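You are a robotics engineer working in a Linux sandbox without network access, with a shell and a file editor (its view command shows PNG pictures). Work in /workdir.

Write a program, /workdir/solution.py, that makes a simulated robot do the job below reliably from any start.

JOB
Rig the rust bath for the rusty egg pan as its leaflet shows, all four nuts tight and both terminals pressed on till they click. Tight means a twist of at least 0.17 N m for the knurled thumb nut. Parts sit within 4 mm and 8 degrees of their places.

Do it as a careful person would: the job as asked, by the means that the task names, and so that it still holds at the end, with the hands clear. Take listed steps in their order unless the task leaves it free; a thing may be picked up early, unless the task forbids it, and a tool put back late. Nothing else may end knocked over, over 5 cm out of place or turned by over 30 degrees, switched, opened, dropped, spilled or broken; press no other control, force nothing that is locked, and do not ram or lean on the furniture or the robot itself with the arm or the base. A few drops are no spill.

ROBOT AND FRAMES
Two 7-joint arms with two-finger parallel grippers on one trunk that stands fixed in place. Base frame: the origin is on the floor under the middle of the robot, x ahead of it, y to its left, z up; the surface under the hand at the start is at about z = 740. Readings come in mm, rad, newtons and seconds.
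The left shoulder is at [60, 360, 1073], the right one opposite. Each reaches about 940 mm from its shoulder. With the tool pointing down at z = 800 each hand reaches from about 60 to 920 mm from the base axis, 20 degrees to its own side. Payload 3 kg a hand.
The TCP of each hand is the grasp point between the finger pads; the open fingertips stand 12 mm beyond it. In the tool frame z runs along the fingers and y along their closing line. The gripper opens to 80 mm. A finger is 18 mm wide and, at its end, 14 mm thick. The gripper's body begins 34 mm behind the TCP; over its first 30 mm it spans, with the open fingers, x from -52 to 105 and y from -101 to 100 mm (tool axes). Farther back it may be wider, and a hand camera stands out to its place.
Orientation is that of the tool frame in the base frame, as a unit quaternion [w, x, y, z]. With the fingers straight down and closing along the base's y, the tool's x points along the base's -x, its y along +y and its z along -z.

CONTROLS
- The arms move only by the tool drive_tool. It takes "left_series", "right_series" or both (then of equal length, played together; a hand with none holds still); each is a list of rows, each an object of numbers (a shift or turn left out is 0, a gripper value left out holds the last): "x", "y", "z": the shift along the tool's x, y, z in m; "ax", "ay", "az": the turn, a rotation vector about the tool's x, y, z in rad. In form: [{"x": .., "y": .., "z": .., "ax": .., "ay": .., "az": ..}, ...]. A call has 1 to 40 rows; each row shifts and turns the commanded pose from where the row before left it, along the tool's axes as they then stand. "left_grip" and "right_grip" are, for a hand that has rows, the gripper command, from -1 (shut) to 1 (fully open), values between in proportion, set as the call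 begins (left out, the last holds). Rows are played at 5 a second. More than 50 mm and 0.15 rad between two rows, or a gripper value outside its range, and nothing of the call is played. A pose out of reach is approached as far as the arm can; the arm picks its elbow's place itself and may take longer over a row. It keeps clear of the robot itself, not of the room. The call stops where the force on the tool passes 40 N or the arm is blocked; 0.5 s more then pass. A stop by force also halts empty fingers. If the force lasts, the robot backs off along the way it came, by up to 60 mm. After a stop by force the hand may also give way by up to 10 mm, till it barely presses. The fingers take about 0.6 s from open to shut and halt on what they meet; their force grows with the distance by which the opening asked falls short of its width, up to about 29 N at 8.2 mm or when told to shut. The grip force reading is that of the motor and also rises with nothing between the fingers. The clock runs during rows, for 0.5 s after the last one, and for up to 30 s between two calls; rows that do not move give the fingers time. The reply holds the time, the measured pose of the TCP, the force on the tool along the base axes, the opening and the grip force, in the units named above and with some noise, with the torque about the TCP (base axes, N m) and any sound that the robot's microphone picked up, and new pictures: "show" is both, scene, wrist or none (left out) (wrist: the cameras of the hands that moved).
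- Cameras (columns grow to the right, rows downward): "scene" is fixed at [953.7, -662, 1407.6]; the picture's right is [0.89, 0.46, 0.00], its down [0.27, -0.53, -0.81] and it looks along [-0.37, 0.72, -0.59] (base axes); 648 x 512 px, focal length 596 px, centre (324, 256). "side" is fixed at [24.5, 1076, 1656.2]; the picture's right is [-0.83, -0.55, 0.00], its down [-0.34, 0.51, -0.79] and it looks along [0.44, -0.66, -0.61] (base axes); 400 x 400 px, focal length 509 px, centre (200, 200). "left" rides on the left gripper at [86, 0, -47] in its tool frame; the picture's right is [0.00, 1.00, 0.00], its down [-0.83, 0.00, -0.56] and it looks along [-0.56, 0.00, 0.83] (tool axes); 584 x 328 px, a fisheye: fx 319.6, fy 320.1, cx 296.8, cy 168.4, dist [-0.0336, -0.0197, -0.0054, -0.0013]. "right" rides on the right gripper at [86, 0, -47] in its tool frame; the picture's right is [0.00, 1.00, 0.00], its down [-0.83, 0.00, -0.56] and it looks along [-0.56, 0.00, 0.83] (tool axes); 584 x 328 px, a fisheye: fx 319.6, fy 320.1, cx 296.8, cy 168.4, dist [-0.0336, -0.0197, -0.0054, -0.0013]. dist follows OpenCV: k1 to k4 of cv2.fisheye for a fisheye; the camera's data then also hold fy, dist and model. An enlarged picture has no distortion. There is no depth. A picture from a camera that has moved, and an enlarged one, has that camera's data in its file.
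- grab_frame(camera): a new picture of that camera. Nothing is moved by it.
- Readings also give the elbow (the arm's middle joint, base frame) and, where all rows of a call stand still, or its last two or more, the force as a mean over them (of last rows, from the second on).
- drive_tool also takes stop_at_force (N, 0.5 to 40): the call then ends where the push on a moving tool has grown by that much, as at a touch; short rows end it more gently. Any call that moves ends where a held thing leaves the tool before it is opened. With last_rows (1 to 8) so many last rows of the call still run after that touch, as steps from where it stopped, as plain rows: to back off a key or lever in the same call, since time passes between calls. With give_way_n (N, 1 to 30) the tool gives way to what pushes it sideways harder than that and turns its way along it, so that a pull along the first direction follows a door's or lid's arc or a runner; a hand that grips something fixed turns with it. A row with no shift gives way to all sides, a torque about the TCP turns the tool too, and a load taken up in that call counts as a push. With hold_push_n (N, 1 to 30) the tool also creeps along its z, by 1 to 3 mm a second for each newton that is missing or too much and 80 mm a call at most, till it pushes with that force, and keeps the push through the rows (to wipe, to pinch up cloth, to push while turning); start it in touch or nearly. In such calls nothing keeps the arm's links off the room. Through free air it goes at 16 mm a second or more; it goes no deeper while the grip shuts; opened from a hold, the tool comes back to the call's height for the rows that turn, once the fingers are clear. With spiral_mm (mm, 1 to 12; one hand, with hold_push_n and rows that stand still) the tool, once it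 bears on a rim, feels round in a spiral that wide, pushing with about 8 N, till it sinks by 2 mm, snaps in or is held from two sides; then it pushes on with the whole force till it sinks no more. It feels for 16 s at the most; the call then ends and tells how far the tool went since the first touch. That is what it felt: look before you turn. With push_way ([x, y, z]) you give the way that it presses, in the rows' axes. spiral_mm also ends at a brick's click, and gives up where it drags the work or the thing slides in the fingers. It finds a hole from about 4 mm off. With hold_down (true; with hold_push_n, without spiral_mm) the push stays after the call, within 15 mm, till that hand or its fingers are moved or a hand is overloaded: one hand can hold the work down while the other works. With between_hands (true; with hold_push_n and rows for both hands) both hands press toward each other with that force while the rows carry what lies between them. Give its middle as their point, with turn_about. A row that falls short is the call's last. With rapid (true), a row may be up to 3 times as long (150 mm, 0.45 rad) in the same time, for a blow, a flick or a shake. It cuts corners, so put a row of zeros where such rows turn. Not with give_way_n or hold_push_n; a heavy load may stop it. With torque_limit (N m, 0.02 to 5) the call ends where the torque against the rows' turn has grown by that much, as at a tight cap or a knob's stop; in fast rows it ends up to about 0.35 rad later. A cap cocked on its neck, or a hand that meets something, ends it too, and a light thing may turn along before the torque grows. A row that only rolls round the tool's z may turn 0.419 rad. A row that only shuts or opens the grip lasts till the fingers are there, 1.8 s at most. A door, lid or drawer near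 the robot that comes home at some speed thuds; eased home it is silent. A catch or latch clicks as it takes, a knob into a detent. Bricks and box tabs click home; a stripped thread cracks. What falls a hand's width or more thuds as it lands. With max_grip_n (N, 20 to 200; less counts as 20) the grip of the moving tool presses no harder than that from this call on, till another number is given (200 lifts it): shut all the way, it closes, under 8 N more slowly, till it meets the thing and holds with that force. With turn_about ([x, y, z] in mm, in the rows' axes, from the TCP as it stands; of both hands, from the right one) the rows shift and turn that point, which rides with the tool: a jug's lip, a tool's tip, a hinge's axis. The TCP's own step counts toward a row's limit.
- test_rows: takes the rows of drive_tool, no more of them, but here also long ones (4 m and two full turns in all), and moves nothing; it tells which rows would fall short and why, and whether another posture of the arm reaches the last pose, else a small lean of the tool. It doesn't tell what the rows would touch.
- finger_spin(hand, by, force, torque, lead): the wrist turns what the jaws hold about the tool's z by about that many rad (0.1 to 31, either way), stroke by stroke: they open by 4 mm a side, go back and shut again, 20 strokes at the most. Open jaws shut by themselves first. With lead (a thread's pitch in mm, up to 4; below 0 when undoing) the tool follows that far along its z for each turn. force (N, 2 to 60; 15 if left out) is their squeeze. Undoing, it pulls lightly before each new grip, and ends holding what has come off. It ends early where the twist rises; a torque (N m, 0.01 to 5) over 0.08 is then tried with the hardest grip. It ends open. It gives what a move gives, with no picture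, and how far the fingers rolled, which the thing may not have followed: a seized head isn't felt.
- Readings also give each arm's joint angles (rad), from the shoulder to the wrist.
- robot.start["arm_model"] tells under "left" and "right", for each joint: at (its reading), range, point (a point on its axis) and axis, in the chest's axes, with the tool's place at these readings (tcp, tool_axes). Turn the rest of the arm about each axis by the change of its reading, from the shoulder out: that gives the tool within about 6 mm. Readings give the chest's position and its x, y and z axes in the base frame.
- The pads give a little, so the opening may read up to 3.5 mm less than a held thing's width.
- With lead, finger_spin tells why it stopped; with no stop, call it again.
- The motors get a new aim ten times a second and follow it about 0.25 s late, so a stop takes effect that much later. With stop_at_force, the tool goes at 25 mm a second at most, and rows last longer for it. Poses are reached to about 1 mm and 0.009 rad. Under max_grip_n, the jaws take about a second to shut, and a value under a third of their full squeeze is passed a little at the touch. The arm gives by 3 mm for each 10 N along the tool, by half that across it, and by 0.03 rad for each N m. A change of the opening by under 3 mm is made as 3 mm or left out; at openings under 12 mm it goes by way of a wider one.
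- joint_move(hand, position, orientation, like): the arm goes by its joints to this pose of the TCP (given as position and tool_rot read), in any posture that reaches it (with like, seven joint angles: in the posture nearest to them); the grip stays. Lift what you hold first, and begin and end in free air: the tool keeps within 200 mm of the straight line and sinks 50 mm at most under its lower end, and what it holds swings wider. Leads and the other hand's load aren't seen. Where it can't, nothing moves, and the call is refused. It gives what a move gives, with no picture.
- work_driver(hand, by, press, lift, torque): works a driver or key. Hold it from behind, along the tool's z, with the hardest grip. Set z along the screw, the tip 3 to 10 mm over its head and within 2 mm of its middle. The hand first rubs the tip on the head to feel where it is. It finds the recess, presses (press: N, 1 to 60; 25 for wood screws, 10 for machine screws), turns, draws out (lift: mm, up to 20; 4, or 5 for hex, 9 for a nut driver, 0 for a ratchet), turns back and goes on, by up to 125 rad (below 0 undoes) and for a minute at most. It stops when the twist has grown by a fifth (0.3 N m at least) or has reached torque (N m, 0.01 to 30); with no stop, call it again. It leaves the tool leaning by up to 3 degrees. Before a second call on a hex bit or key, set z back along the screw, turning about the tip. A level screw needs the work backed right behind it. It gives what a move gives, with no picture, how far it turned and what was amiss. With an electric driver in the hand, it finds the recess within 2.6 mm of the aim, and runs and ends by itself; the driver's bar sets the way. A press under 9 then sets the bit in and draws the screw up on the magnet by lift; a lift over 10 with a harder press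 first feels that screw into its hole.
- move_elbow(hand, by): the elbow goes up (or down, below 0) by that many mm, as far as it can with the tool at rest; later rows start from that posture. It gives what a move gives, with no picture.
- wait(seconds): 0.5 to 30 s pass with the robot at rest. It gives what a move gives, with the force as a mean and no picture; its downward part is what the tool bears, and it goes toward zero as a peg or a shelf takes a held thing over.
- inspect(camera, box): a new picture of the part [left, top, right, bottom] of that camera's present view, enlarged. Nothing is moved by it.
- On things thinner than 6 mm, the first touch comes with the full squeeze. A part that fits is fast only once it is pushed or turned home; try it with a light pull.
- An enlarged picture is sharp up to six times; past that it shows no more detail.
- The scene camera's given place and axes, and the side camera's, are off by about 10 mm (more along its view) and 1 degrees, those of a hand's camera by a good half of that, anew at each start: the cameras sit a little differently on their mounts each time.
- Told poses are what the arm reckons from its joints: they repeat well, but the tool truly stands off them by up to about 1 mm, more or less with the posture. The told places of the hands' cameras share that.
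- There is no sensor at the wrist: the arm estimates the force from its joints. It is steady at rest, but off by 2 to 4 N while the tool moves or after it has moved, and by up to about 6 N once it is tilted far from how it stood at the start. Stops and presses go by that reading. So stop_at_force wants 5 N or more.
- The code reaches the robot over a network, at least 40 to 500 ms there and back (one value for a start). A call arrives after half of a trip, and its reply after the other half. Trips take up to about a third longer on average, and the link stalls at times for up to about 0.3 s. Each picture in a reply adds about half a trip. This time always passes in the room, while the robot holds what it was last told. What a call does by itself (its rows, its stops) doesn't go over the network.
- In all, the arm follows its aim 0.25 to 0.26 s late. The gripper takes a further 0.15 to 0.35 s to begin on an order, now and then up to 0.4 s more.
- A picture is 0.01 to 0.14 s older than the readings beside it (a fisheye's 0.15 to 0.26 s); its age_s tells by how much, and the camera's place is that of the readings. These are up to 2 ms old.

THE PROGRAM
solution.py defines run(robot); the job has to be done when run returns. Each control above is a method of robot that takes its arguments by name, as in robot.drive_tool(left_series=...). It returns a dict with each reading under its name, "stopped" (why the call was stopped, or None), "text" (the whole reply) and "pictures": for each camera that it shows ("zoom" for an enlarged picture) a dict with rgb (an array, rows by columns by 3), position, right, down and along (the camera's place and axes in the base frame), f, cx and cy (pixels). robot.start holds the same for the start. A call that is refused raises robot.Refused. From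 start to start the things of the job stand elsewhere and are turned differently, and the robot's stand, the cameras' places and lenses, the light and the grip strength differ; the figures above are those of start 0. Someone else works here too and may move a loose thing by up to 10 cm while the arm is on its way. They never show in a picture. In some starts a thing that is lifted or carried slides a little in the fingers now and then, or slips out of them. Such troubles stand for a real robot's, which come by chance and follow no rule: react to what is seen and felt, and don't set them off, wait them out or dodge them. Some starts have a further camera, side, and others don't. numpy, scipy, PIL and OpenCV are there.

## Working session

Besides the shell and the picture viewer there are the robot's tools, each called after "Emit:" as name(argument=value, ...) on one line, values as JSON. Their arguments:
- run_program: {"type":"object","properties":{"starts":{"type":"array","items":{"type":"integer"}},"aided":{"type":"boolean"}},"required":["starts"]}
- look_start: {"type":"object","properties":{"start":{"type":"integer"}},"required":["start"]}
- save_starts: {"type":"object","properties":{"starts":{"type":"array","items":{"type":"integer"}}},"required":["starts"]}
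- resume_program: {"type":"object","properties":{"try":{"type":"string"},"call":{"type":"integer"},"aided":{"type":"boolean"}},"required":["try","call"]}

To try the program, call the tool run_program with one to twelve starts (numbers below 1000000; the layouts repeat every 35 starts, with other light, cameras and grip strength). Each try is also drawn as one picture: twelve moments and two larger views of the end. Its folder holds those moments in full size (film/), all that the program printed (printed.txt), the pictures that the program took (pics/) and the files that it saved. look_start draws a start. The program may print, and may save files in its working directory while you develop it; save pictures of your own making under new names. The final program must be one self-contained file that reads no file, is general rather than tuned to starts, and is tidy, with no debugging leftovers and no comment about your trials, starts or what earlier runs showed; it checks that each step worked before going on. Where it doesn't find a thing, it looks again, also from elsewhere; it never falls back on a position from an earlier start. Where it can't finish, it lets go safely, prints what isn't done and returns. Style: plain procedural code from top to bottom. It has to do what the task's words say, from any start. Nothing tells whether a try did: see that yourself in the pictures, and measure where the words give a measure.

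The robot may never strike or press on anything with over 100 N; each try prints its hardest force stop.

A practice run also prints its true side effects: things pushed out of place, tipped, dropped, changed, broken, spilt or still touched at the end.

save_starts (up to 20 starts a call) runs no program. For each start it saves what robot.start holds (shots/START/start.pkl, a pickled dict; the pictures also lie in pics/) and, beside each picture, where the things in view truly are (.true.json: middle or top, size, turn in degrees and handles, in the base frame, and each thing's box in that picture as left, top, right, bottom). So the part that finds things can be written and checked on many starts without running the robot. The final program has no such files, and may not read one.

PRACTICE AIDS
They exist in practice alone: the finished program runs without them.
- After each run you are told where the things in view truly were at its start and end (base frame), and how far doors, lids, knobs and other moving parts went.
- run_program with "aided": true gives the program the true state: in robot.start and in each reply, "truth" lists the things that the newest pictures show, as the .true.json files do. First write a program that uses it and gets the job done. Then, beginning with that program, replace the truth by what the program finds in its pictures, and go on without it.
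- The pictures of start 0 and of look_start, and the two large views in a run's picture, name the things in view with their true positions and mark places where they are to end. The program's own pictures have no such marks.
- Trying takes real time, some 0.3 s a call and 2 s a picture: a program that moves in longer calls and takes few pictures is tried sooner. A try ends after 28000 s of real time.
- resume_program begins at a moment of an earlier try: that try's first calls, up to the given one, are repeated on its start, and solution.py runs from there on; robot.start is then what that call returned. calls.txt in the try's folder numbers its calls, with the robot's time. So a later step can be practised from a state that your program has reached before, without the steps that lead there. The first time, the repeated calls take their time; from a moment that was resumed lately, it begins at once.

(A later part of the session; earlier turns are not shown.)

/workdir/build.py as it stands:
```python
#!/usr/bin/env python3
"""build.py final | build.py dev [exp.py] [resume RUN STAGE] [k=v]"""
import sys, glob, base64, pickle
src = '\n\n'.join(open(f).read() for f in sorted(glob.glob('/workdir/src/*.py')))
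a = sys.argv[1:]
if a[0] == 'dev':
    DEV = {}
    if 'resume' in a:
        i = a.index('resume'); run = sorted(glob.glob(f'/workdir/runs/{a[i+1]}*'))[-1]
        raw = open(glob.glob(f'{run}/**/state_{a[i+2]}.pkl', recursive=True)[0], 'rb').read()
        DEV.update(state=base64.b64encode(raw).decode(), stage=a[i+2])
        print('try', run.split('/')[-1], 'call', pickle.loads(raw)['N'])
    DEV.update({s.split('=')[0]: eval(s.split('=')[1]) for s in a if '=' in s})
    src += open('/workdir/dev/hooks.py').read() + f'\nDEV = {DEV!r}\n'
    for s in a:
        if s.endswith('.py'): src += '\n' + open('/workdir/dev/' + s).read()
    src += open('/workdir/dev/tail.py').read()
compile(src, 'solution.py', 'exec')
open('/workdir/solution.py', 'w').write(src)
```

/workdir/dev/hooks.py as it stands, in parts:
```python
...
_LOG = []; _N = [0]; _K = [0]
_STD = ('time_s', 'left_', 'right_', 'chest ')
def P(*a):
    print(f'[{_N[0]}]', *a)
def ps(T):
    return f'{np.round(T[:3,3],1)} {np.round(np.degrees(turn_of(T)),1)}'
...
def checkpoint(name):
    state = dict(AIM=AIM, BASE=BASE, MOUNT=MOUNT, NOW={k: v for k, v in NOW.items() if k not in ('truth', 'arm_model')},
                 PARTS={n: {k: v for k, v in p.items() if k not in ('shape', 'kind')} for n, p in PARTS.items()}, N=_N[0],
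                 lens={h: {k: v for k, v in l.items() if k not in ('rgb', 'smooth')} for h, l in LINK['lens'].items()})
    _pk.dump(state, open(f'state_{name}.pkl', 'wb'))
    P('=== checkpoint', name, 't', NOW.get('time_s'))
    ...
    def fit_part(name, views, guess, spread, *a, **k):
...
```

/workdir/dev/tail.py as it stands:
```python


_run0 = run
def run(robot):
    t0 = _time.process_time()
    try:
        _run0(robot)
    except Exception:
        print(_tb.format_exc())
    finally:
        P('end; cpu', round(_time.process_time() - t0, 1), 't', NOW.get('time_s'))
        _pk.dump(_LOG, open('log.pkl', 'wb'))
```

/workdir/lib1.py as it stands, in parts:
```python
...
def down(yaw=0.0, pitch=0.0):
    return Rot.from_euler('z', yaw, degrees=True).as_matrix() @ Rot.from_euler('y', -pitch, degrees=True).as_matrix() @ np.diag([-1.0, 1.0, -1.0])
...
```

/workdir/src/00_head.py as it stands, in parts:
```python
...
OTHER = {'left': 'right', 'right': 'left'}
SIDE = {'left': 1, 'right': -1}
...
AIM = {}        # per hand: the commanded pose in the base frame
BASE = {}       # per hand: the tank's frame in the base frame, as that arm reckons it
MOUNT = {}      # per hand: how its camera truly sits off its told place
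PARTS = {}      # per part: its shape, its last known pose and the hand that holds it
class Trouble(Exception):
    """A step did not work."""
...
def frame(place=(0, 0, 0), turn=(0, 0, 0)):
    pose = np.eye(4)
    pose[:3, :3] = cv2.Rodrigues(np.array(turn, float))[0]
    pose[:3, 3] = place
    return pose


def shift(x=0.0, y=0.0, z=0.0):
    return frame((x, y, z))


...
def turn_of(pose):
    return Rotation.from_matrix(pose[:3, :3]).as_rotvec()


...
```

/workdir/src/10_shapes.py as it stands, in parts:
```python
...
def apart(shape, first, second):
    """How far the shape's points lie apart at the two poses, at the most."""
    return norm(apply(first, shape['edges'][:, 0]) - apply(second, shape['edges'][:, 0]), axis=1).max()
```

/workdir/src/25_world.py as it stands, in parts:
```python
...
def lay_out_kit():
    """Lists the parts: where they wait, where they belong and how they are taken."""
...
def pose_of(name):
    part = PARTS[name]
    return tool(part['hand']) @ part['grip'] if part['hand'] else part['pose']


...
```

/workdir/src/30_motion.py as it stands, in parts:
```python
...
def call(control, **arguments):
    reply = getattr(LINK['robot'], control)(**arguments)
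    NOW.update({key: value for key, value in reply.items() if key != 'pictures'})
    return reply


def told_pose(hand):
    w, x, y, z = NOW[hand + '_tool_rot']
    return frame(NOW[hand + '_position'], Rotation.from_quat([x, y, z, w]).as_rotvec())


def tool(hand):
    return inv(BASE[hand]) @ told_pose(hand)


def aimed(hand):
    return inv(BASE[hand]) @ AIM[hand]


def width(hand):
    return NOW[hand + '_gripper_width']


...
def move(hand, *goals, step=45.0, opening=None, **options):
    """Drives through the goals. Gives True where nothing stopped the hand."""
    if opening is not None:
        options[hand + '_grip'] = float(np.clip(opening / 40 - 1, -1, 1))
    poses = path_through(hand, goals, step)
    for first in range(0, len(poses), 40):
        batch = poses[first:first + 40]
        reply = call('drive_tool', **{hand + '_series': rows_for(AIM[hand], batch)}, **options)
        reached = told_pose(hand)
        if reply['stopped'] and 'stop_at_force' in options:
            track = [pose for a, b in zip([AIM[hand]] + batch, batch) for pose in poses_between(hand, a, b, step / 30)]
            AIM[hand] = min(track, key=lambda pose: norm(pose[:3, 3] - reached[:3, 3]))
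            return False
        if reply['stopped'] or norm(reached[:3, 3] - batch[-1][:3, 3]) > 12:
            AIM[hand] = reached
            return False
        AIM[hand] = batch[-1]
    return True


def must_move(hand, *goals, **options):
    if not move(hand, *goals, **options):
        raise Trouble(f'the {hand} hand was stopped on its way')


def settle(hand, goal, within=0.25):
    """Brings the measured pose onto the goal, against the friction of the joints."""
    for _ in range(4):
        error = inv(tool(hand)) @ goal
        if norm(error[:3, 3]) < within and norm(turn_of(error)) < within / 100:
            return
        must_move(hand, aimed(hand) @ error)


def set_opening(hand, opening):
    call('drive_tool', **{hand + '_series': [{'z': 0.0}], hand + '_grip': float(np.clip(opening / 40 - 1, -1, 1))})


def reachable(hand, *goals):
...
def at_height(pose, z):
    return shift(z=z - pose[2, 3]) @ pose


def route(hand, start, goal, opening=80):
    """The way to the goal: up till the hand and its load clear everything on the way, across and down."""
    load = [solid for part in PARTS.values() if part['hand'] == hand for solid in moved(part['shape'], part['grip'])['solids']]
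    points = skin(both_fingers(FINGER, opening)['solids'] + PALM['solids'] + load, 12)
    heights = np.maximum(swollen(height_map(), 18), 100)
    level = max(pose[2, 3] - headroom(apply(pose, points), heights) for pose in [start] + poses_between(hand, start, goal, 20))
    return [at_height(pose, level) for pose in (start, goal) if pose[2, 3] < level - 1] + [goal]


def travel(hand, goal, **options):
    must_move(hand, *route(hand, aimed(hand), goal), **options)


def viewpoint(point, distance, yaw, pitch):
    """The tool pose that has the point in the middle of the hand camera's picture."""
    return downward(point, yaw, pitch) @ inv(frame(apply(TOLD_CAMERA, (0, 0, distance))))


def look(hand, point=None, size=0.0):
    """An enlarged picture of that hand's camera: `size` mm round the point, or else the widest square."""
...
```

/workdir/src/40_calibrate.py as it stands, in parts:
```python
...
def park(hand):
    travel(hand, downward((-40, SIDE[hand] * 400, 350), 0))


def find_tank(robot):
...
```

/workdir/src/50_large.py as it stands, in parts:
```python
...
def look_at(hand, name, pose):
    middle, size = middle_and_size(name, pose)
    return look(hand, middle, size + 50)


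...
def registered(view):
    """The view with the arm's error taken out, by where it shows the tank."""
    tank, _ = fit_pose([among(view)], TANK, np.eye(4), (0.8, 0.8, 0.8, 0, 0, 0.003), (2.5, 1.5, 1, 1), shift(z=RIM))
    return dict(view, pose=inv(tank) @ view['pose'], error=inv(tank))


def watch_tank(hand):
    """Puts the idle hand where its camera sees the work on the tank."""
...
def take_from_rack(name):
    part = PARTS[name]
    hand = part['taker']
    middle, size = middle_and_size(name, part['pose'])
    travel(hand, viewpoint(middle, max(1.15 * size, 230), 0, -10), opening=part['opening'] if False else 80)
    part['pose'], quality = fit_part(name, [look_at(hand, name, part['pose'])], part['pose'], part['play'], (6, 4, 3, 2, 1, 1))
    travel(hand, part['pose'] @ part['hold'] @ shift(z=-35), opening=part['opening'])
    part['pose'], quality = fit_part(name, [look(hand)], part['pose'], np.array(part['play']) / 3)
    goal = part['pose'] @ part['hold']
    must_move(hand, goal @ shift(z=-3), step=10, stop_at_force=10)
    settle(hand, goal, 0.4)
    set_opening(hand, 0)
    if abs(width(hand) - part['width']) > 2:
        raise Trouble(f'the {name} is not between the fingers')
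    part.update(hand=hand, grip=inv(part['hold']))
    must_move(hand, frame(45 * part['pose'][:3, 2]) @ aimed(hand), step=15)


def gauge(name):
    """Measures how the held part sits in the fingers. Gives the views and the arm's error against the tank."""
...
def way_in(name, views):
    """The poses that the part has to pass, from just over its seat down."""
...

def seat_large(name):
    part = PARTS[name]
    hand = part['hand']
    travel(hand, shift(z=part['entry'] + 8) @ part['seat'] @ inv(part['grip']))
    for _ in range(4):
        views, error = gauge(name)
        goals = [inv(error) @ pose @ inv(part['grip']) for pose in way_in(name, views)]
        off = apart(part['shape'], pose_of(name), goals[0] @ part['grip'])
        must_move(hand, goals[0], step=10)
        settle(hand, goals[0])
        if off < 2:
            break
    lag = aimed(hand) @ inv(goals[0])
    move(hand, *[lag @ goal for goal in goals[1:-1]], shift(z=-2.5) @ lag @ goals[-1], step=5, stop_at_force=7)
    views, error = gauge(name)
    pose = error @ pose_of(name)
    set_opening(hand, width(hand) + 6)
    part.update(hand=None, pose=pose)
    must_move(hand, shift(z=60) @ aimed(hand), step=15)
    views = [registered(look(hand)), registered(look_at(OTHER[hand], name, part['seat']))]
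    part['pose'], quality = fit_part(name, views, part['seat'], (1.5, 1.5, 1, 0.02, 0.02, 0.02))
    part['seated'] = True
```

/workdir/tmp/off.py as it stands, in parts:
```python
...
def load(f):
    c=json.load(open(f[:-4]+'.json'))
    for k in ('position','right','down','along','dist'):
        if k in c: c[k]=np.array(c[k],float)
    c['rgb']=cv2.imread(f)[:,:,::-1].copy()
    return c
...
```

Emit:
resume_program(try="013_start1", call=290)

```text
start 1: the program ran to its end; ended at 440 s after 70 calls; force stops 0; side effects: none; picture: runs/014_start1/film.png
truly, at the start (base frame, mm): plastic screen middle [608.0, 155.0, 814.0], turned -90.0 degrees; plastic screen middle [663.0, 155.0, 814.0], turned -90.0 degrees; steel anode middle [495.0, -30.0, 825.0], turned -90.0 degrees; steel anode middle [495.0, -85.0, 825.0], turned -90.0 degrees; steel anode middle [495.0, -140.0, 825.0], turned -90.0 degrees; steel anode middle [495.0, -195.0, 825.0], turned -90.0 degrees; rusty egg pan middle [600.0, -70.0, 840.0], turned -90.0 degrees; wooden bridge middle [587.0, 430.0, 772.0], turned -90.0 degrees; short copper link middle [380.0, 430.0, 767.0], turned -90.0 degrees; short copper link middle [428.0, 430.0, 767.0], turned -90.0 degrees; long copper link middle [476.0, 430.0, 767.0], turned -90.0 degrees; copper terminal link middle [524.0, 430.0, 775.0], turned -90.0 degrees; stem thermometer middle [507.0, -241.0, 764.0], turned -105.0 degrees; knurled thumb nut middle [666.0, -24.0, 760.0], turned 169.0 degrees; knurled thumb nut middle [557.0, -50.0, 760.0], turned 157.0 degrees; knurled thumb nut middle [446.0, -95.0, 760.0], turned 76.0 degrees
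truly, at the end (base frame, mm): plastic screen middle [427.0, 156.0, 828.0], turned -90.0 degrees; plastic screen middle [493.0, 155.0, 828.0], turned -90.0 degrees; steel anode middle [518.0, 245.0, 839.0], turned -90.0 degrees; steel anode middle [402.0, 245.0, 839.0], turned -90.0 degrees; steel anode middle [518.0, 64.0, 839.0], turned -90.0 degrees; steel anode middle [403.0, 65.0, 839.0], turned -90.0 degrees; rusty egg pan middle [460.0, 155.0, 854.0], turned -90.0 degrees; wooden bridge middle [460.0, 154.0, 878.0], turned -90.0 degrees; short copper link middle [380.0, 430.0, 767.0], turned -90.0 degrees; short copper link middle [428.0, 430.0, 767.0], turned -90.0 degrees; long copper link middle [476.0, 430.0, 767.0], turned -90.0 degrees; copper terminal link middle [524.0, 430.0, 775.0], turned -90.0 degrees; stem thermometer middle [507.0, -241.0, 764.0], turned -105.0 degrees; knurled thumb nut middle [666.0, -24.0, 760.0], turned 169.0 degrees; knurled thumb nut middle [557.0, -50.0, 760.0], turned 157.0 degrees; knurled thumb nut middle [446.0, -95.0, 760.0], turned 76.0 degrees
[292] arrive [-1.12 -2.94 -0.81 -1.1  -5.03  1.48]
[297] settled [-0.01 -0.64 -0.31 -8.52 -1.08  6.5 ]
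[298]   down [ 0.29 -0.65 -0.21 -8.52 -1.08  6.5 ]
[299]   down [-0.01 -0.84  0.09 -8.52 -1.08  6.5 ]
[300]   down [-0.01 -1.04 -0.51 -8.52 -1.08  6.5 ]
[302]   step [-1.73 -3.44  0.19 -1.1  -5.03  1.48]
[303]   step [ 0.39 -0.15 -0.31  2.85  1.19  0.97]
[304]   step [ 0.1   0.66 -0.11  2.85  1.19  0.97]
[305]   step [-0.51 -0.34  0.69 -1.1  -5.03  1.48]
[306]   step [-0.01  0.06 -0.51  0.34  0.93 -2.74]
[307]   step [ 0.29  0.35 -0.01  0.34  0.93 -2.74]
[308]   step [ 0.29  0.05  0.29  0.34  0.93 -2.74]
[309] arrive [-2.08 -3.37  0.29 -4.22  0.79  5.93]
[314] settled [ 0.34  0.31  0.79 -3.92 -0.6  -2.67]
[315]   down [-0.96  0.22  0.09 -2.52  0.8  -2.85]
[316]   down [-0.96  0.32  0.09 -2.52  0.8  -2.85]
[317]   down [-0.46  0.42  0.19 -2.52  0.8  -2.85]
[319]   step [-1.98 -3.38  0.89 -1.42  0.8   5.56]
[320]   step [ 0.34  0.11 -0.51 -2.52  0.8  -2.85]
[321]   step [ 0.14  0.11  0.39 -3.92 -0.6  -2.67]
[322]   step [-0.26 -0.68 -0.11 -0.01 -0.6   5.37]
[323]   step [-0.26  0.92  0.49  2.06 -3.39 -0.6 ]
[324]   step [ 0.74  0.11 -0.51  2.06 -3.39 -0.6 ]
[325]   step [-0.26 -0.38 -0.21 -0.95  5.2  -1.63]
[327] arrive [ 0.61  0.81 -0.91 -3.99  4.01  3.72]
[332] settled [-0.68 -0.59 -0.51  1.99 -4.   -4.28]
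[333]   down [-0.68 -0.69 -0.41  2.   -2.   -4.28]
[334]   down [-0.68 -0.49  0.29  2.   -2.   -4.28]
[335]   down [-0.58 -0.09  0.29  2.   -2.   -4.28]
[337]   step [ 0.71  0.61 -0.41 -5.99  4.01  3.72]
[338]   step [-0.08 -0.09 -0.41  2.   -2.    3.72]
[339]   step [ 0.12  0.11  0.19  2.   -2.    3.72]
[340]   step [ 0.22 -0.19  0.59 -5.99  4.01 -4.28]
[341]   step [-0.09  0.41 -0.61  1.99 -4.   -4.28]
[342]   step [-0.09  0.41  0.19  1.99 -4.    3.72]
[343]   step [ 0.32 -0.59 -0.21  0.02  8.    1.72]
[344] arrive [ 2.25  0.12  0.39 -0.    0.    7.53]
[349] settled [ 0.45 -0.19  0.29 -1.93 -0.51 -0.72]
[350]   down [ 0.55  0.01 -0.11 -1.42 -2.45 -0.72]
[351]   down [ 0.45  0.21 -0.01 -1.93 -0.51 -0.72]
[352]   down [ 0.55 -0.09 -0.11 -1.93 -0.51 -0.72]
[354]   step [ 1.95 -0.18  0.19 -1.42 -2.45  7.53]
[355]   step [ 0.05  0.21  0.49 -1.42 -2.45  1.72]
[356]   step [-0.05  0.11 -0.51 -1.42 -2.45 -0.72]
[357]   step [0.45 0.11 0.29 0.39 6.31 1.72]
[358]   step [-0.25 -0.09 -0.01 -1.42 -2.45 -0.72]
[359]   step [-0.45 -0.09 -0.21 -1.42 -2.45 -0.72]
[360]   step [ 0.25  0.21 -0.11  0.39  6.31 -0.72]
[360] end; cpu 0.6 t 440.0
```

```bash
cd /workdir && python3 - <<'E'
import pickle,numpy as np
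from scipy.spatial.transform import Rotation as R
np.set_printoptions(suppress=True,linewidth=200,precision=4)
L=pickle.load(open('runs/014_start1/log.pkl','rb'))
for n,c,a,r in L:
    if 292<=n<=312 or 327<=n<=343:
        h='left' if n<326 else 'right'
        w,x,y,z=r[h+'_tool_rot']
        print(n,r[h+'_position'],r[h+'_tool_rot'])
L=pickle.load(open('runs/013_start1/log.pkl','rb'))
for n,c,a,r in L:
    if n in(40,): print(r)
E
```

```text
292 [435.8, 242.9, 988.2] [0.133, -0.002, 0.991, 0.001]
293 [435.8, 242.8, 976.5] [0.134, -0.001, 0.991, 0.001]
294 [436.6, 245.8, 977.4] [0.13, -0.002, 0.991, -0.001]
295 [436.8, 245.9, 976.7] [0.13, -0.002, 0.991, -0.001]
296 [436.9, 245.9, 977.4] [0.131, -0.006, 0.991, -0.001]
297 [436.9, 245.2, 976.7] [0.131, 0.0, 0.991, 0.005]
298 [437.2, 245.2, 971.8] [0.131, 0.0, 0.991, 0.005]
299 [436.9, 245.0, 967.1] [0.131, 0.0, 0.991, 0.005]
300 [436.9, 244.8, 961.5] [0.131, 0.0, 0.991, 0.005]
301 [434.9, 242.2, 1007.1] [0.133, -0.001, 0.991, 0.001]
302 [435.2, 242.4, 992.2] [0.133, -0.002, 0.991, 0.001]
303 [437.3, 245.7, 986.7] [0.13, -0.002, 0.992, -0.001]
304 [437.0, 246.5, 981.9] [0.13, -0.002, 0.992, -0.001]
305 [436.4, 245.5, 977.7] [0.133, -0.002, 0.991, 0.001]
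306 [436.9, 245.9, 971.5] [0.13, -0.004, 0.991, 0.0]
307 [437.2, 246.2, 967.0] [0.13, -0.004, 0.991, 0.0]
308 [437.2, 245.9, 962.3] [0.13, -0.004, 0.991, 0.0]
309 [517.2, 176.9, 989.3] [0.094, 0.701, 0.701, -0.09]
310 [517.4, 176.9, 977.2] [0.095, 0.7, 0.702, -0.091]
311 [519.2, 180.1, 977.4] [0.095, 0.7, 0.702, -0.091]
312 [519.2, 180.1, 977.3] [0.091, 0.7, 0.703, -0.09]
327 [403.1, 66.1, 986.0] [-0.002, 0.004, 1.0, 0.002]
328 [403.4, 65.9, 974.5] [-0.002, 0.004, 1.0, 0.003]
329 [402.6, 65.4, 974.6] [0.002, 0.004, 1.0, -0.001]
330 [402.6, 65.4, 975.6] [0.001, 0.004, 1.0, -0.001]
331 [402.7, 65.3, 974.5] [-0.002, 0.0, 1.0, 0.003]
332 [401.8, 64.7, 974.4] [0.002, 0.0, 1.0, -0.001]
333 [401.8, 64.6, 969.5] [0.001, 0.0, 1.0, -0.001]
334 [401.8, 64.8, 965.2] [0.001, 0.0, 1.0, -0.001]
335 [401.9, 65.2, 960.2] [0.001, 0.0, 1.0, -0.001]
336 [403.2, 65.8, 1004.5] [-0.002, 0.005, 1.0, 0.003]
337 [403.2, 65.9, 989.5] [-0.002, 0.004, 1.0, 0.003]
338 [402.4, 65.2, 984.5] [0.001, 0.004, 1.0, -0.001]
339 [402.6, 65.4, 980.1] [0.001, 0.004, 1.0, -0.001]
340 [402.7, 65.1, 975.5] [-0.002, 0.0, 1.0, 0.003]
341 [402.4, 65.7, 969.3] [0.002, 0.0, 1.0, -0.001]
342 [402.4, 65.7, 965.1] [0.002, 0.004, 1.0, -0.001]
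343 [402.8, 64.7, 959.7] [-0.004, 0.003, 1.0, 0.0]
{'stopped': None, '1.39 times; it has an f, cx and cy of its own': '', 'text': '1.39 times; it has an f, cx and cy of its own', 'pictures': {'zoom': {'position': array([ 372.1,  156.2, 1035.8]), 'right': array([0.0071, 1.    , 0.002 ]), 'down': array([ 0.8223, -0.007 ,  0.569 ]), 'along': array([ 0.569 , -0.0025, -0.8223]), 'f': 444.4, 'cx': 291.3, 'cy': 301.9, 'age_s': 0.254}}}
```

```bash
cd /workdir && python3 - <<'E'
p='src/30_motion.py'; s=open(p).read()
a=s.index("        reached = told_pose(hand)"); b=s.index("def must_move")
s=s[:a]+'''        AIM[hand] = told_pose(hand)
        miss = inv(batch[-1]) @ AIM[hand]
        if reply['stopped'] or norm(miss[:3, 3]) > 12:
            return False
        # The motors' aims are coarse: a small miss says little about the commanded pose.
        AIM[hand] = AIM[hand] @ inv(frame(np.clip(0.75 * miss[:3, 3], -0.55, 0.55), np.clip(0.75 * turn_of(miss), -0.005, 0.005)))
    return True


'''+s[b:]
a=s.index("def settle"); b=s.index("def set_opening")
s=s[:a]+s[b:]
open(p,'w').write(s)

p='src/50_large.py'; s=open(p).read()
s=s.replace("opening=part['opening'] if False else 80","opening=80")
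s=s.replace('''    must_move(hand, goal @ shift(z=-3), step=10, stop_at_force=10)
    settle(hand, goal, 0.4)
''','''    must_move(hand, goal @ shift(z=-25), goal, step=8, stop_at_force=10)
''')
a=s.index("def seat_large")
s=s[:a]+'''def line_up(name):
    """Brings the held part over its seat. Gives the tool's goals from there down."""
    part = PARTS[name]
    hand = part['hand']
    for _ in range(4):
        views, error = gauge(name)
        poses = [inv(error) @ pose for pose in way_in(name, views)]
        off = apart(part['shape'], pose_of(name), at_height(poses[0], pose_of(name)[2, 3]))
        must_move(hand, poses[0] @ inv(part['grip']), step=10)
        if off < 4:
            break
    steady = aimed(hand)
    steady[:3, 3] = -tool(hand)[:3, :3] @ part['grip'][:3, 3]
    return [frame(pose[:3, 3]) @ steady for pose in poses]


def seat_large(name):
    part = PARTS[name]
    hand = part['hand']
    travel(hand, shift(z=part['entry'] + 5) @ part['seat'] @ inv(part['grip']))
    for force in (8, 14, 14, 18):
        goals = line_up(name)
        move(hand, *goals[:-1], shift(z=-2.5) @ goals[-1], step=4, stop_at_force=force)
        views, error = gauge(name)
        pose = error @ pose_of(name)
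        if apart(part['shape'], pose, part['seat']) < 5:
            break
        must_move(hand, at_height(aimed(hand), goals[0][2, 3]), step=10)
    else:
        raise Trouble(f'the {name} does not go down onto its seat')
    set_opening(hand, width(hand) + 6)
    part.update(hand=None, pose=pose)
    must_move(hand, shift(z=60) @ aimed(hand), step=15)
    views = [registered(look(hand)), registered(look_at(OTHER[hand], name, part['seat']))]
    part['pose'], quality = fit_part(name, views, part['seat'], (1.5, 1.5, 1, 0.02, 0.02, 0.02))
    part['seated'] = True
'''
open(p,'w').write(s)

p='dev/hooks.py'; s=open(p).read()
s=s.replace('''def P(*a):
    print(f'[{_N[0]}]', *a)
''','''_F = open('log.txt', 'w')
def P(*a):
    print(f'[{_N[0]}]', *a, file=_F, flush=True)
def SAY(*a):
    P(*a); print(f'[{_N[0]}]', *a)
''')
open(p,'w').write(s)
p='dev/tail.py'; s=open(p).read()
s=s.replace("print(_tb.format_exc())","P(_tb.format_exc()); print(_tb.format_exc()[-300:])")
open(p,'w').write(s)
E
cat > dev/e4.py <<'E'
def survey():
    for h,pts in (('right',[(-40,-290,0),(150,-290,0),(160,-10,0),(-110,-10,0)]),('left',[(-40,280,0),(150,280,0)])):
        park(OTHER[h])
        for p in pts:
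            for yaw,pitch in ((-90*SIDE[h],-32),(-150*SIDE[h],-28),(0,-15)):
                g=viewpoint(p,340,yaw,pitch)
                if reachable(h,*route(h,aimed(h),g)):
                    travel(h,g,opening=0); look(h); P('survey',p,yaw); break
def run(robot):
    lay_out_kit()
    find_tank(robot)
    for h in BASE: P(h,ps(BASE[h]),ps(MOUNT[h]))
    checkpoint('tank')
    for name,part in PARTS.items():
        h=part['taker']
        try:
            watch_tank(OTHER[h])
            take_from_rack(name)
            seat_large(name)
        except Trouble as e:
            SAY('TROUBLE',name,e,width(h),_LOG[-1][3]['stopped'],ps(tool(h)))
            checkpoint('trouble_'+name.replace(' ',''))
            look(h); call('grab_frame',camera='scene')
            if part['hand'] is None or width(h)<1.5:
                part['hand']=None; set_opening(h,50)
            else: return
        if name=='bridge':
            checkpoint('bridge'); survey()
    checkpoint('links')
    for h in OTHER: park(h)
E
./build.py dev e4.py ovq=0.45
```

```text
(no output)
```

Emit:
run_program(starts=[4,5,6,7,8,9,10,11])

```text
start 4: the program ran to its end; ended at 485 s after 272 calls; force stops 0; side effects: none; picture: runs/015_start4/film.png
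truly, at the start (base frame, mm): plastic screen middle [608.0, 55.0, 814.0], turned -90.0 degrees; plastic screen middle [663.0, 55.0, 814.0], turned -90.0 degrees; steel anode middle [495.0, -130.0, 825.0], turned -90.0 degrees; steel anode middle [495.0, -185.0, 825.0], turned -90.0 degrees; steel anode middle [495.0, -240.0, 825.0], turned -90.0 degrees; steel anode middle [495.0, -295.0, 825.0], turned -90.0 degrees; rusty egg pan middle [600.0, -170.0, 840.0], turned -90.0 degrees; wooden bridge middle [587.0, 330.0, 772.0], turned -90.0 degrees; short copper link middle [380.0, 330.0, 767.0], turned -90.0 degrees; short copper link middle [428.0, 330.0, 767.0], turned -90.0 degrees; long copper link middle [476.0, 330.0, 767.0], turned -90.0 degrees; copper terminal link middle [524.0, 330.0, 775.0], turned -90.0 degrees; stem thermometer middle [653.0, -305.0, 764.0], turned -43.0 degrees; knurled thumb nut middle [536.0, -103.0, 760.0], turned -104.0 degrees; knurled thumb nut middle [429.0, -199.0, 760.0], turned -156.0 degrees; knurled thumb nut middle [405.0, -360.0, 760.0], turned 73.0 degrees
truly, at the end (base frame, mm): plastic screen middle [427.0, 55.0, 828.0], turned -90.0 degrees; plastic screen middle [493.0, 55.0, 828.0], turned -90.0 degrees; steel anode middle [518.0, 145.0, 839.0], turned -90.0 degrees; steel anode middle [403.0, 145.0, 839.0], turned -90.0 degrees; steel anode middle [518.0, -35.0, 839.0], turned -90.0 degrees; steel anode middle [402.0, -35.0, 839.0], turned -90.0 degrees; rusty egg pan middle [460.0, 55.0, 854.0], turned -90.0 degrees; wooden bridge middle [461.0, 54.0, 878.0], turned -90.0 degrees; short copper link middle [461.0, 144.0, 899.0], turned 0.0 degrees; short copper link middle [460.0, -36.0, 899.0], turned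 0.0 degrees; long copper link middle [519.0, 54.0, 902.0], turned -90.0 degrees; copper terminal link middle [403.0, 54.0, 910.0], turned -90.0 degrees; stem thermometer middle [653.0, -305.0, 764.0], turned -43.0 degrees; knurled thumb nut middle [536.0, -103.0, 760.0], turned -104.0 degrees; knurled thumb nut middle [429.0, -199.0, 760.0], turned -156.0 degrees; knurled thumb nut middle [405.0, -360.0, 760.0], turned 73.0 degrees

start 5: the program ran to its end; ended at 299 s after 194 calls; force stops 0; side effects: rb bridge is still touched; picture: runs/015_start5/film.png
truly, at the start (base frame, mm): plastic screen middle [658.0, 155.0, 814.0], turned -90.0 degrees; plastic screen middle [713.0, 155.0, 814.0], turned -90.0 degrees; steel anode middle [545.0, -30.0, 825.0], turned -90.0 degrees; steel anode middle [545.0, -85.0, 825.0], turned -90.0 degrees; steel anode middle [545.0, -140.0, 825.0], turned -90.0 degrees; steel anode middle [545.0, -195.0, 825.0], turned -90.0 degrees; rusty egg pan middle [650.0, -70.0, 840.0], turned -90.0 degrees; wooden bridge middle [637.0, 430.0, 772.0], turned -90.0 degrees; short copper link middle [430.0, 430.0, 767.0], turned -90.0 degrees; short copper link middle [478.0, 430.0, 767.0], turned -90.0 degrees; long copper link middle [526.0, 430.0, 767.0], turned -90.0 degrees; copper terminal link middle [574.0, 430.0, 775.0], turned -90.0 degrees; stem thermometer middle [721.0, -98.0, 764.0], turned 41.0 degrees; knurled thumb nut middle [443.0, -278.0, 752.0], turned 0.0 degrees; knurled thumb nut middle [543.0, -235.0, 760.0], turned -51.0 degrees; knurled thumb nut middle [406.0, -126.0, 760.0], turned -29.0 degrees
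truly, at the end (base frame, mm): plastic screen middle [477.0, 154.0, 828.0], turned -90.0 degrees; plastic screen middle [543.0, 155.0, 828.0], turned -90.0 degrees; steel anode middle [568.0, 246.0, 839.0], turned -90.0 degrees; steel anode middle [452.0, 245.0, 839.0], turned -90.0 degrees; steel anode middle [567.0, 65.0, 839.0], turned -90.0 degrees; steel anode middle [452.0, 65.0, 839.0], turned -90.0 degrees; rusty egg pan middle [650.0, -65.0, 841.0], turned -90.0 degrees; wooden bridge middle [638.0, -52.0, 955.0], turned -90.0 degrees; short copper link middle [430.0, 430.0, 767.0], turned -90.0 degrees; short copper link middle [478.0, 430.0, 767.0], turned -90.0 degrees; long copper link middle [526.0, 430.0, 767.0], turned -90.0 degrees; copper terminal link middle [574.0, 430.0, 775.0], turned -90.0 degrees; stem thermometer middle [721.0, -98.0, 764.0], turned 41.0 degrees; knurled thumb nut middle [443.0, -278.0, 752.0], turned 0.0 degrees; knurled thumb nut middle [543.0, -235.0, 760.0], turned -51.0 degrees; knurled thumb nut middle [406.0, -126.0, 760.0], turned -29.0 degrees
[27] TROUBLE pan the right hand was stopped on its way 0.0 stopped in row 4 (right hand): the held thing left the tool; the commanded pose is now the measured one [ 138.8 -225.6  212.2] [  -0.2 -179.9    0.2]
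[192] TROUBLE bridge the bridge does not go down onto its seat 31.3 None [ 126.9 -251.1  212.5] [124.9 125.9  -4.8]

start 6: the program ran to its end; ended at 449 s after 267 calls; force stops 0; side effects: none; picture: runs/015_start6/film.png
truly, at the start (base frame, mm): plastic screen middle [608.0, 155.0, 814.0], turned -90.0 degrees; plastic screen middle [663.0, 155.0, 814.0], turned -90.0 degrees; steel anode middle [495.0, -30.0, 825.0], turned -90.0 degrees; steel anode middle [495.0, -85.0, 825.0], turned -90.0 degrees; steel anode middle [495.0, -140.0, 825.0], turned -90.0 degrees; steel anode middle [495.0, -195.0, 825.0], turned -90.0 degrees; rusty egg pan middle [600.0, -70.0, 840.0], turned -90.0 degrees; wooden bridge middle [587.0, 430.0, 772.0], turned -90.0 degrees; short copper link middle [380.0, 430.0, 767.0], turned -90.0 degrees; short copper link middle [428.0, 430.0, 767.0], turned -90.0 degrees; long copper link middle [476.0, 430.0, 767.0], turned -90.0 degrees; copper terminal link middle [524.0, 430.0, 775.0], turned -90.0 degrees; stem thermometer middle [541.0, -278.0, 780.0], turned 22.0 degrees; knurled thumb nut middle [543.0, -183.0, 760.0], turned 180.0 degrees; knurled thumb nut middle [358.0, -58.0, 760.0], turned 50.0 degrees; knurled thumb nut middle [445.0, -258.0, 760.0], turned -51.0 degrees
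truly, at the end (base frame, mm): plastic screen middle [427.0, 154.0, 828.0], turned -90.0 degrees; plastic screen middle [493.0, 155.0, 828.0], turned -90.0 degrees; steel anode middle [518.0, 245.0, 839.0], turned -90.0 degrees; steel anode middle [402.0, 246.0, 839.0], turned -90.0 degrees; steel anode middle [518.0, 66.0, 839.0], turned -90.0 degrees; steel anode middle [402.0, 65.0, 839.0], turned -90.0 degrees; rusty egg pan middle [461.0, 155.0, 854.0], turned -90.0 degrees; wooden bridge middle [460.0, 154.0, 878.0], turned -91.0 degrees; short copper link middle [460.0, 244.0, 899.0], turned 0.0 degrees; short copper link middle [461.0, 64.0, 899.0], turned 0.0 degrees; long copper link middle [519.0, 157.0, 902.0], turned -90.0 degrees; copper terminal link middle [402.0, 156.0, 910.0], turned -90.0 degrees; stem thermometer middle [541.0, -278.0, 780.0], turned 22.0 degrees; knurled thumb nut middle [543.0, -183.0, 760.0], turned 180.0 degrees; knurled thumb nut middle [358.0, -58.0, 760.0], turned 50.0 degrees; knurled thumb nut middle [445.0, -258.0, 760.0], turned -51.0 degrees

start 7: the program ran to its end; ended at 446 s after 298 calls; force stops 0; side effects: none; picture: runs/015_start7/film.png
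truly, at the start (base frame, mm): plastic screen middle [608.0, 155.0, 814.0], turned -90.0 degrees; plastic screen middle [663.0, 155.0, 814.0], turned -90.0 degrees; steel anode middle [495.0, -30.0, 825.0], turned -90.0 degrees; steel anode middle [495.0, -85.0, 825.0], turned -90.0 degrees; steel anode middle [495.0, -140.0, 825.0], turned -90.0 degrees; steel anode middle [495.0, -195.0, 825.0], turned -90.0 degrees; rusty egg pan middle [600.0, -70.0, 840.0], turned -90.0 degrees; wooden bridge middle [587.0, 430.0, 772.0], turned -90.0 degrees; short copper link middle [380.0, 430.0, 767.0], turned -90.0 degrees; short copper link middle [428.0, 430.0, 767.0], turned -90.0 degrees; long copper link middle [476.0, 430.0, 767.0], turned -90.0 degrees; copper terminal link middle [524.0, 430.0, 775.0], turned -90.0 degrees; stem thermometer middle [388.0, -251.0, 764.0], turned -153.0 degrees; knurled thumb nut middle [334.0, 207.0, 751.0], turned -148.0 degrees; knurled thumb nut middle [675.0, -7.0, 760.0], turned 6.0 degrees; knurled thumb nut middle [552.0, -138.0, 760.0], turned -81.0 degrees
truly, at the end (base frame, mm): plastic screen middle [427.0, 155.0, 828.0], turned -90.0 degrees; plastic screen middle [493.0, 155.0, 828.0], turned -90.0 degrees; steel anode middle [517.0, 245.0, 839.0], turned -90.0 degrees; steel anode middle [402.0, 245.0, 839.0], turned -90.0 degrees; steel anode middle [518.0, 65.0, 839.0], turned -90.0 degrees; steel anode middle [401.0, 66.0, 839.0], turned -90.0 degrees; rusty egg pan middle [460.0, 155.0, 854.0], turned -90.0 degrees; wooden bridge middle [461.0, 154.0, 878.0], turned -90.0 degrees; short copper link middle [461.0, 246.0, 899.0], turned 0.0 degrees; short copper link middle [461.0, 65.0, 899.0], turned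 0.0 degrees; long copper link middle [519.0, 157.0, 902.0], turned -90.0 degrees; copper terminal link middle [403.0, 155.0, 910.0], turned -90.0 degrees; stem thermometer middle [388.0, -251.0, 764.0], turned -153.0 degrees; knurled thumb nut middle [334.0, 208.0, 751.0], turned -145.0 degrees; knurled thumb nut middle [675.0, -7.0, 760.0], turned 6.0 degrees; knurled thumb nut middle [552.0, -138.0, 760.0], turned -81.0 degrees

start 8: the program ran to its end; ended at 409 s after 283 calls; force stops 0; side effects: none; picture: runs/015_start8/film.png
truly, at the start (base frame, mm): plastic screen middle [658.0, 5.0, 814.0], turned -90.0 degrees; plastic screen middle [713.0, 5.0, 814.0], turned -90.0 degrees; steel anode middle [545.0, -180.0, 825.0], turned -90.0 degrees; steel anode middle [545.0, -235.0, 825.0], turned -90.0 degrees; steel anode middle [545.0, -290.0, 825.0], turned -90.0 degrees; steel anode middle [545.0, -345.0, 825.0], turned -90.0 degrees; rusty egg pan middle [650.0, -220.0, 840.0], turned -90.0 degrees; wooden bridge middle [637.0, 280.0, 772.0], turned -90.0 degrees; short copper link middle [430.0, 280.0, 767.0], turned -90.0 degrees; short copper link middle [478.0, 280.0, 767.0], turned -90.0 degrees; long copper link middle [526.0, 280.0, 767.0], turned -90.0 degrees; copper terminal link middle [574.0, 280.0, 775.0], turned -90.0 degrees; stem thermometer middle [449.0, -242.0, 764.0], turned -128.0 degrees; knurled thumb nut middle [513.0, -327.0, 760.0], turned -93.0 degrees; knurled thumb nut middle [736.0, -179.0, 760.0], turned 56.0 degrees; knurled thumb nut middle [476.0, -372.0, 760.0], turned 95.0 degrees
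truly, at the end (base frame, mm): plastic screen middle [477.0, 5.0, 828.0], turned -90.0 degrees; plastic screen middle [543.0, 6.0, 828.0], turned -90.0 degrees; steel anode middle [567.0, 95.0, 839.0], turned -90.0 degrees; steel anode middle [452.0, 95.0, 839.0], turned -89.0 degrees; steel anode middle [568.0, -86.0, 839.0], turned -90.0 degrees; steel anode middle [452.0, -85.0, 839.0], turned -90.0 degrees; rusty egg pan middle [510.0, 5.0, 854.0], turned -90.0 degrees; wooden bridge middle [511.0, 5.0, 878.0], turned -90.0 degrees; short copper link middle [510.0, 95.0, 899.0], turned 0.0 degrees; short copper link middle [510.0, -87.0, 899.0], turned 0.0 degrees; long copper link middle [569.0, 6.0, 902.0], turned -90.0 degrees; copper terminal link middle [453.0, 5.0, 910.0], turned -90.0 degrees; stem thermometer middle [449.0, -242.0, 764.0], turned -128.0 degrees; knurled thumb nut middle [513.0, -327.0, 760.0], turned -93.0 degrees; knurled thumb nut middle [736.0, -179.0, 760.0], turned 56.0 degrees; knurled thumb nut middle [476.0, -372.0, 760.0], turned 95.0 degrees

start 9: the program ran to its end; ended at 473 s after 277 calls; force stops 0; side effects: none; picture: runs/015_start9/film.png
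truly, at the start (base frame, mm): plastic screen middle [608.0, 105.0, 814.0], turned -90.0 degrees; plastic screen middle [663.0, 105.0, 814.0], turned -90.0 degrees; steel anode middle [495.0, -80.0, 825.0], turned -90.0 degrees; steel anode middle [495.0, -135.0, 825.0], turned -90.0 degrees; steel anode middle [495.0, -190.0, 825.0], turned -90.0 degrees; steel anode middle [495.0, -245.0, 825.0], turned -90.0 degrees; rusty egg pan middle [600.0, -120.0, 840.0], turned -90.0 degrees; wooden bridge middle [587.0, 380.0, 772.0], turned -90.0 degrees; short copper link middle [380.0, 380.0, 767.0], turned -90.0 degrees; short copper link middle [428.0, 380.0, 767.0], turned -90.0 degrees; long copper link middle [476.0, 380.0, 767.0], turned -90.0 degrees; copper terminal link middle [524.0, 380.0, 775.0], turned -90.0 degrees; stem thermometer middle [631.0, -37.0, 764.0], turned 134.0 degrees; knurled thumb nut middle [413.0, -67.0, 760.0], turned 38.0 degrees; knurled thumb nut middle [375.0, -300.0, 760.0], turned -177.0 degrees; knurled thumb nut middle [408.0, -149.0, 760.0], turned -9.0 degrees
truly, at the end (base frame, mm): plastic screen middle [427.0, 105.0, 828.0], turned -90.0 degrees; plastic screen middle [493.0, 106.0, 828.0], turned -90.0 degrees; steel anode middle [517.0, 196.0, 839.0], turned -90.0 degrees; steel anode middle [402.0, 195.0, 839.0], turned -90.0 degrees; steel anode middle [517.0, 15.0, 839.0], turned -90.0 degrees; steel anode middle [402.0, 15.0, 839.0], turned -90.0 degrees; rusty egg pan middle [460.0, 105.0, 854.0], turned -90.0 degrees; wooden bridge middle [460.0, 105.0, 878.0], turned -90.0 degrees; short copper link middle [460.0, 194.0, 899.0], turned 0.0 degrees; short copper link middle [459.0, 14.0, 899.0], turned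 0.0 degrees; long copper link middle [519.0, 106.0, 902.0], turned -90.0 degrees; copper terminal link middle [403.0, 106.0, 910.0], turned -90.0 degrees; stem thermometer middle [631.0, -37.0, 764.0], turned 134.0 degrees; knurled thumb nut middle [413.0, -67.0, 760.0], turned 38.0 degrees; knurled thumb nut middle [375.0, -300.0, 760.0], turned -177.0 degrees; knurled thumb nut middle [408.0, -149.0, 760.0], turned -9.0 degrees

start 10: the program ran to its end; ended at 405 s after 267 calls; force stops 0; side effects: none; picture: runs/015_start10/film.png
truly, at the start (base frame, mm): plastic screen middle [708.0, 55.0, 814.0], turned -90.0 degrees; plastic screen middle [763.0, 55.0, 814.0], turned -90.0 degrees; steel anode middle [595.0, -130.0, 825.0], turned -90.0 degrees; steel anode middle [595.0, -185.0, 825.0], turned -90.0 degrees; steel anode middle [595.0, -240.0, 825.0], turned -90.0 degrees; steel anode middle [595.0, -295.0, 825.0], turned -90.0 degrees; rusty egg pan middle [700.0, -170.0, 840.0], turned -90.0 degrees; wooden bridge middle [687.0, 330.0, 772.0], turned -90.0 degrees; short copper link middle [480.0, 330.0, 767.0], turned -90.0 degrees; short copper link middle [528.0, 330.0, 767.0], turned -90.0 degrees; long copper link middle [576.0, 330.0, 767.0], turned -90.0 degrees; copper terminal link middle [624.0, 330.0, 775.0], turned -90.0 degrees; stem thermometer middle [602.0, -330.0, 764.0], turned 98.0 degrees; knurled thumb nut middle [645.0, -150.0, 760.0], turned -79.0 degrees; knurled thumb nut middle [431.0, -228.0, 752.0], turned -93.0 degrees; knurled thumb nut middle [655.0, -269.0, 760.0], turned 167.0 degrees
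truly, at the end (base frame, mm): plastic screen middle [527.0, 56.0, 828.0], turned -90.0 degrees; plastic screen middle [593.0, 56.0, 828.0], turned -90.0 degrees; steel anode middle [617.0, 145.0, 839.0], turned -90.0 degrees; steel anode middle [502.0, 145.0, 839.0], turned -90.0 degrees; steel anode middle [618.0, -35.0, 839.0], turned -90.0 degrees; steel anode middle [502.0, -34.0, 839.0], turned -90.0 degrees; rusty egg pan middle [560.0, 55.0, 854.0], turned -90.0 degrees; wooden bridge middle [560.0, 54.0, 878.0], turned -90.0 degrees; short copper link middle [559.0, 145.0, 899.0], turned 0.0 degrees; short copper link middle [561.0, -36.0, 899.0], turned 0.0 degrees; long copper link middle [618.0, 55.0, 902.0], turned -90.0 degrees; copper terminal link middle [503.0, 55.0, 910.0], turned -90.0 degrees; stem thermometer middle [602.0, -330.0, 764.0], turned 98.0 degrees; knurled thumb nut middle [645.0, -150.0, 760.0], turned -79.0 degrees; knurled thumb nut middle [431.0, -228.0, 752.0], turned -93.0 degrees; knurled thumb nut middle [655.0, -269.0, 760.0], turned 167.0 degrees

start 11: the program ran to its end; ended at 413 s after 284 calls; force stops 0; side effects: none; picture: runs/015_start11/film.png
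truly, at the start (base frame, mm): plastic screen middle [708.0, 55.0, 814.0], turned -90.0 degrees; plastic screen middle [763.0, 55.0, 814.0], turned -90.0 degrees; steel anode middle [595.0, -130.0, 825.0], turned -90.0 degrees; steel anode middle [595.0, -185.0, 825.0], turned -90.0 degrees; steel anode middle [595.0, -240.0, 825.0], turned -90.0 degrees; steel anode middle [595.0, -295.0, 825.0], turned -90.0 degrees; rusty egg pan middle [700.0, -170.0, 840.0], turned -90.0 degrees; wooden bridge middle [687.0, 330.0, 772.0], turned -90.0 degrees; short copper link middle [480.0, 330.0, 767.0], turned -90.0 degrees; short copper link middle [528.0, 330.0, 767.0], turned -90.0 degrees; long copper link middle [576.0, 330.0, 767.0], turned -90.0 degrees; copper terminal link middle [624.0, 330.0, 775.0], turned -90.0 degrees; stem thermometer middle [677.0, -84.0, 764.0], turned -23.0 degrees; knurled thumb nut middle [621.0, -342.0, 760.0], turned -100.0 degrees; knurled thumb nut middle [647.0, -161.0, 760.0], turned -109.0 degrees; knurled thumb nut middle [761.0, -248.0, 760.0], turned 1.0 degrees
truly, at the end (base frame, mm): plastic screen middle [527.0, 54.0, 828.0], turned -90.0 degrees; plastic screen middle [593.0, 55.0, 828.0], turned -90.0 degrees; steel anode middle [618.0, 145.0, 839.0], turned -90.0 degrees; steel anode middle [503.0, 145.0, 839.0], turned -90.0 degrees; steel anode middle [618.0, -35.0, 839.0], turned -90.0 degrees; steel anode middle [502.0, -34.0, 839.0], turned -90.0 degrees; rusty egg pan middle [560.0, 55.0, 854.0], turned -90.0 degrees; wooden bridge middle [559.0, 54.0, 878.0], turned -90.0 degrees; short copper link middle [561.0, 144.0, 899.0], turned 0.0 degrees; short copper link middle [560.0, -35.0, 899.0], turned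 0.0 degrees; long copper link middle [618.0, 55.0, 902.0], turned -89.0 degrees; copper terminal link middle [502.0, 55.0, 910.0], turned -90.0 degrees; stem thermometer middle [677.0, -84.0, 764.0], turned -23.0 degrees; knurled thumb nut middle [621.0, -342.0, 760.0], turned -100.0 degrees; knurled thumb nut middle [647.0, -161.0, 760.0], turned -109.0 degrees; knurled thumb nut middle [761.0, -248.0, 760.0], turned 1.0 degrees
```

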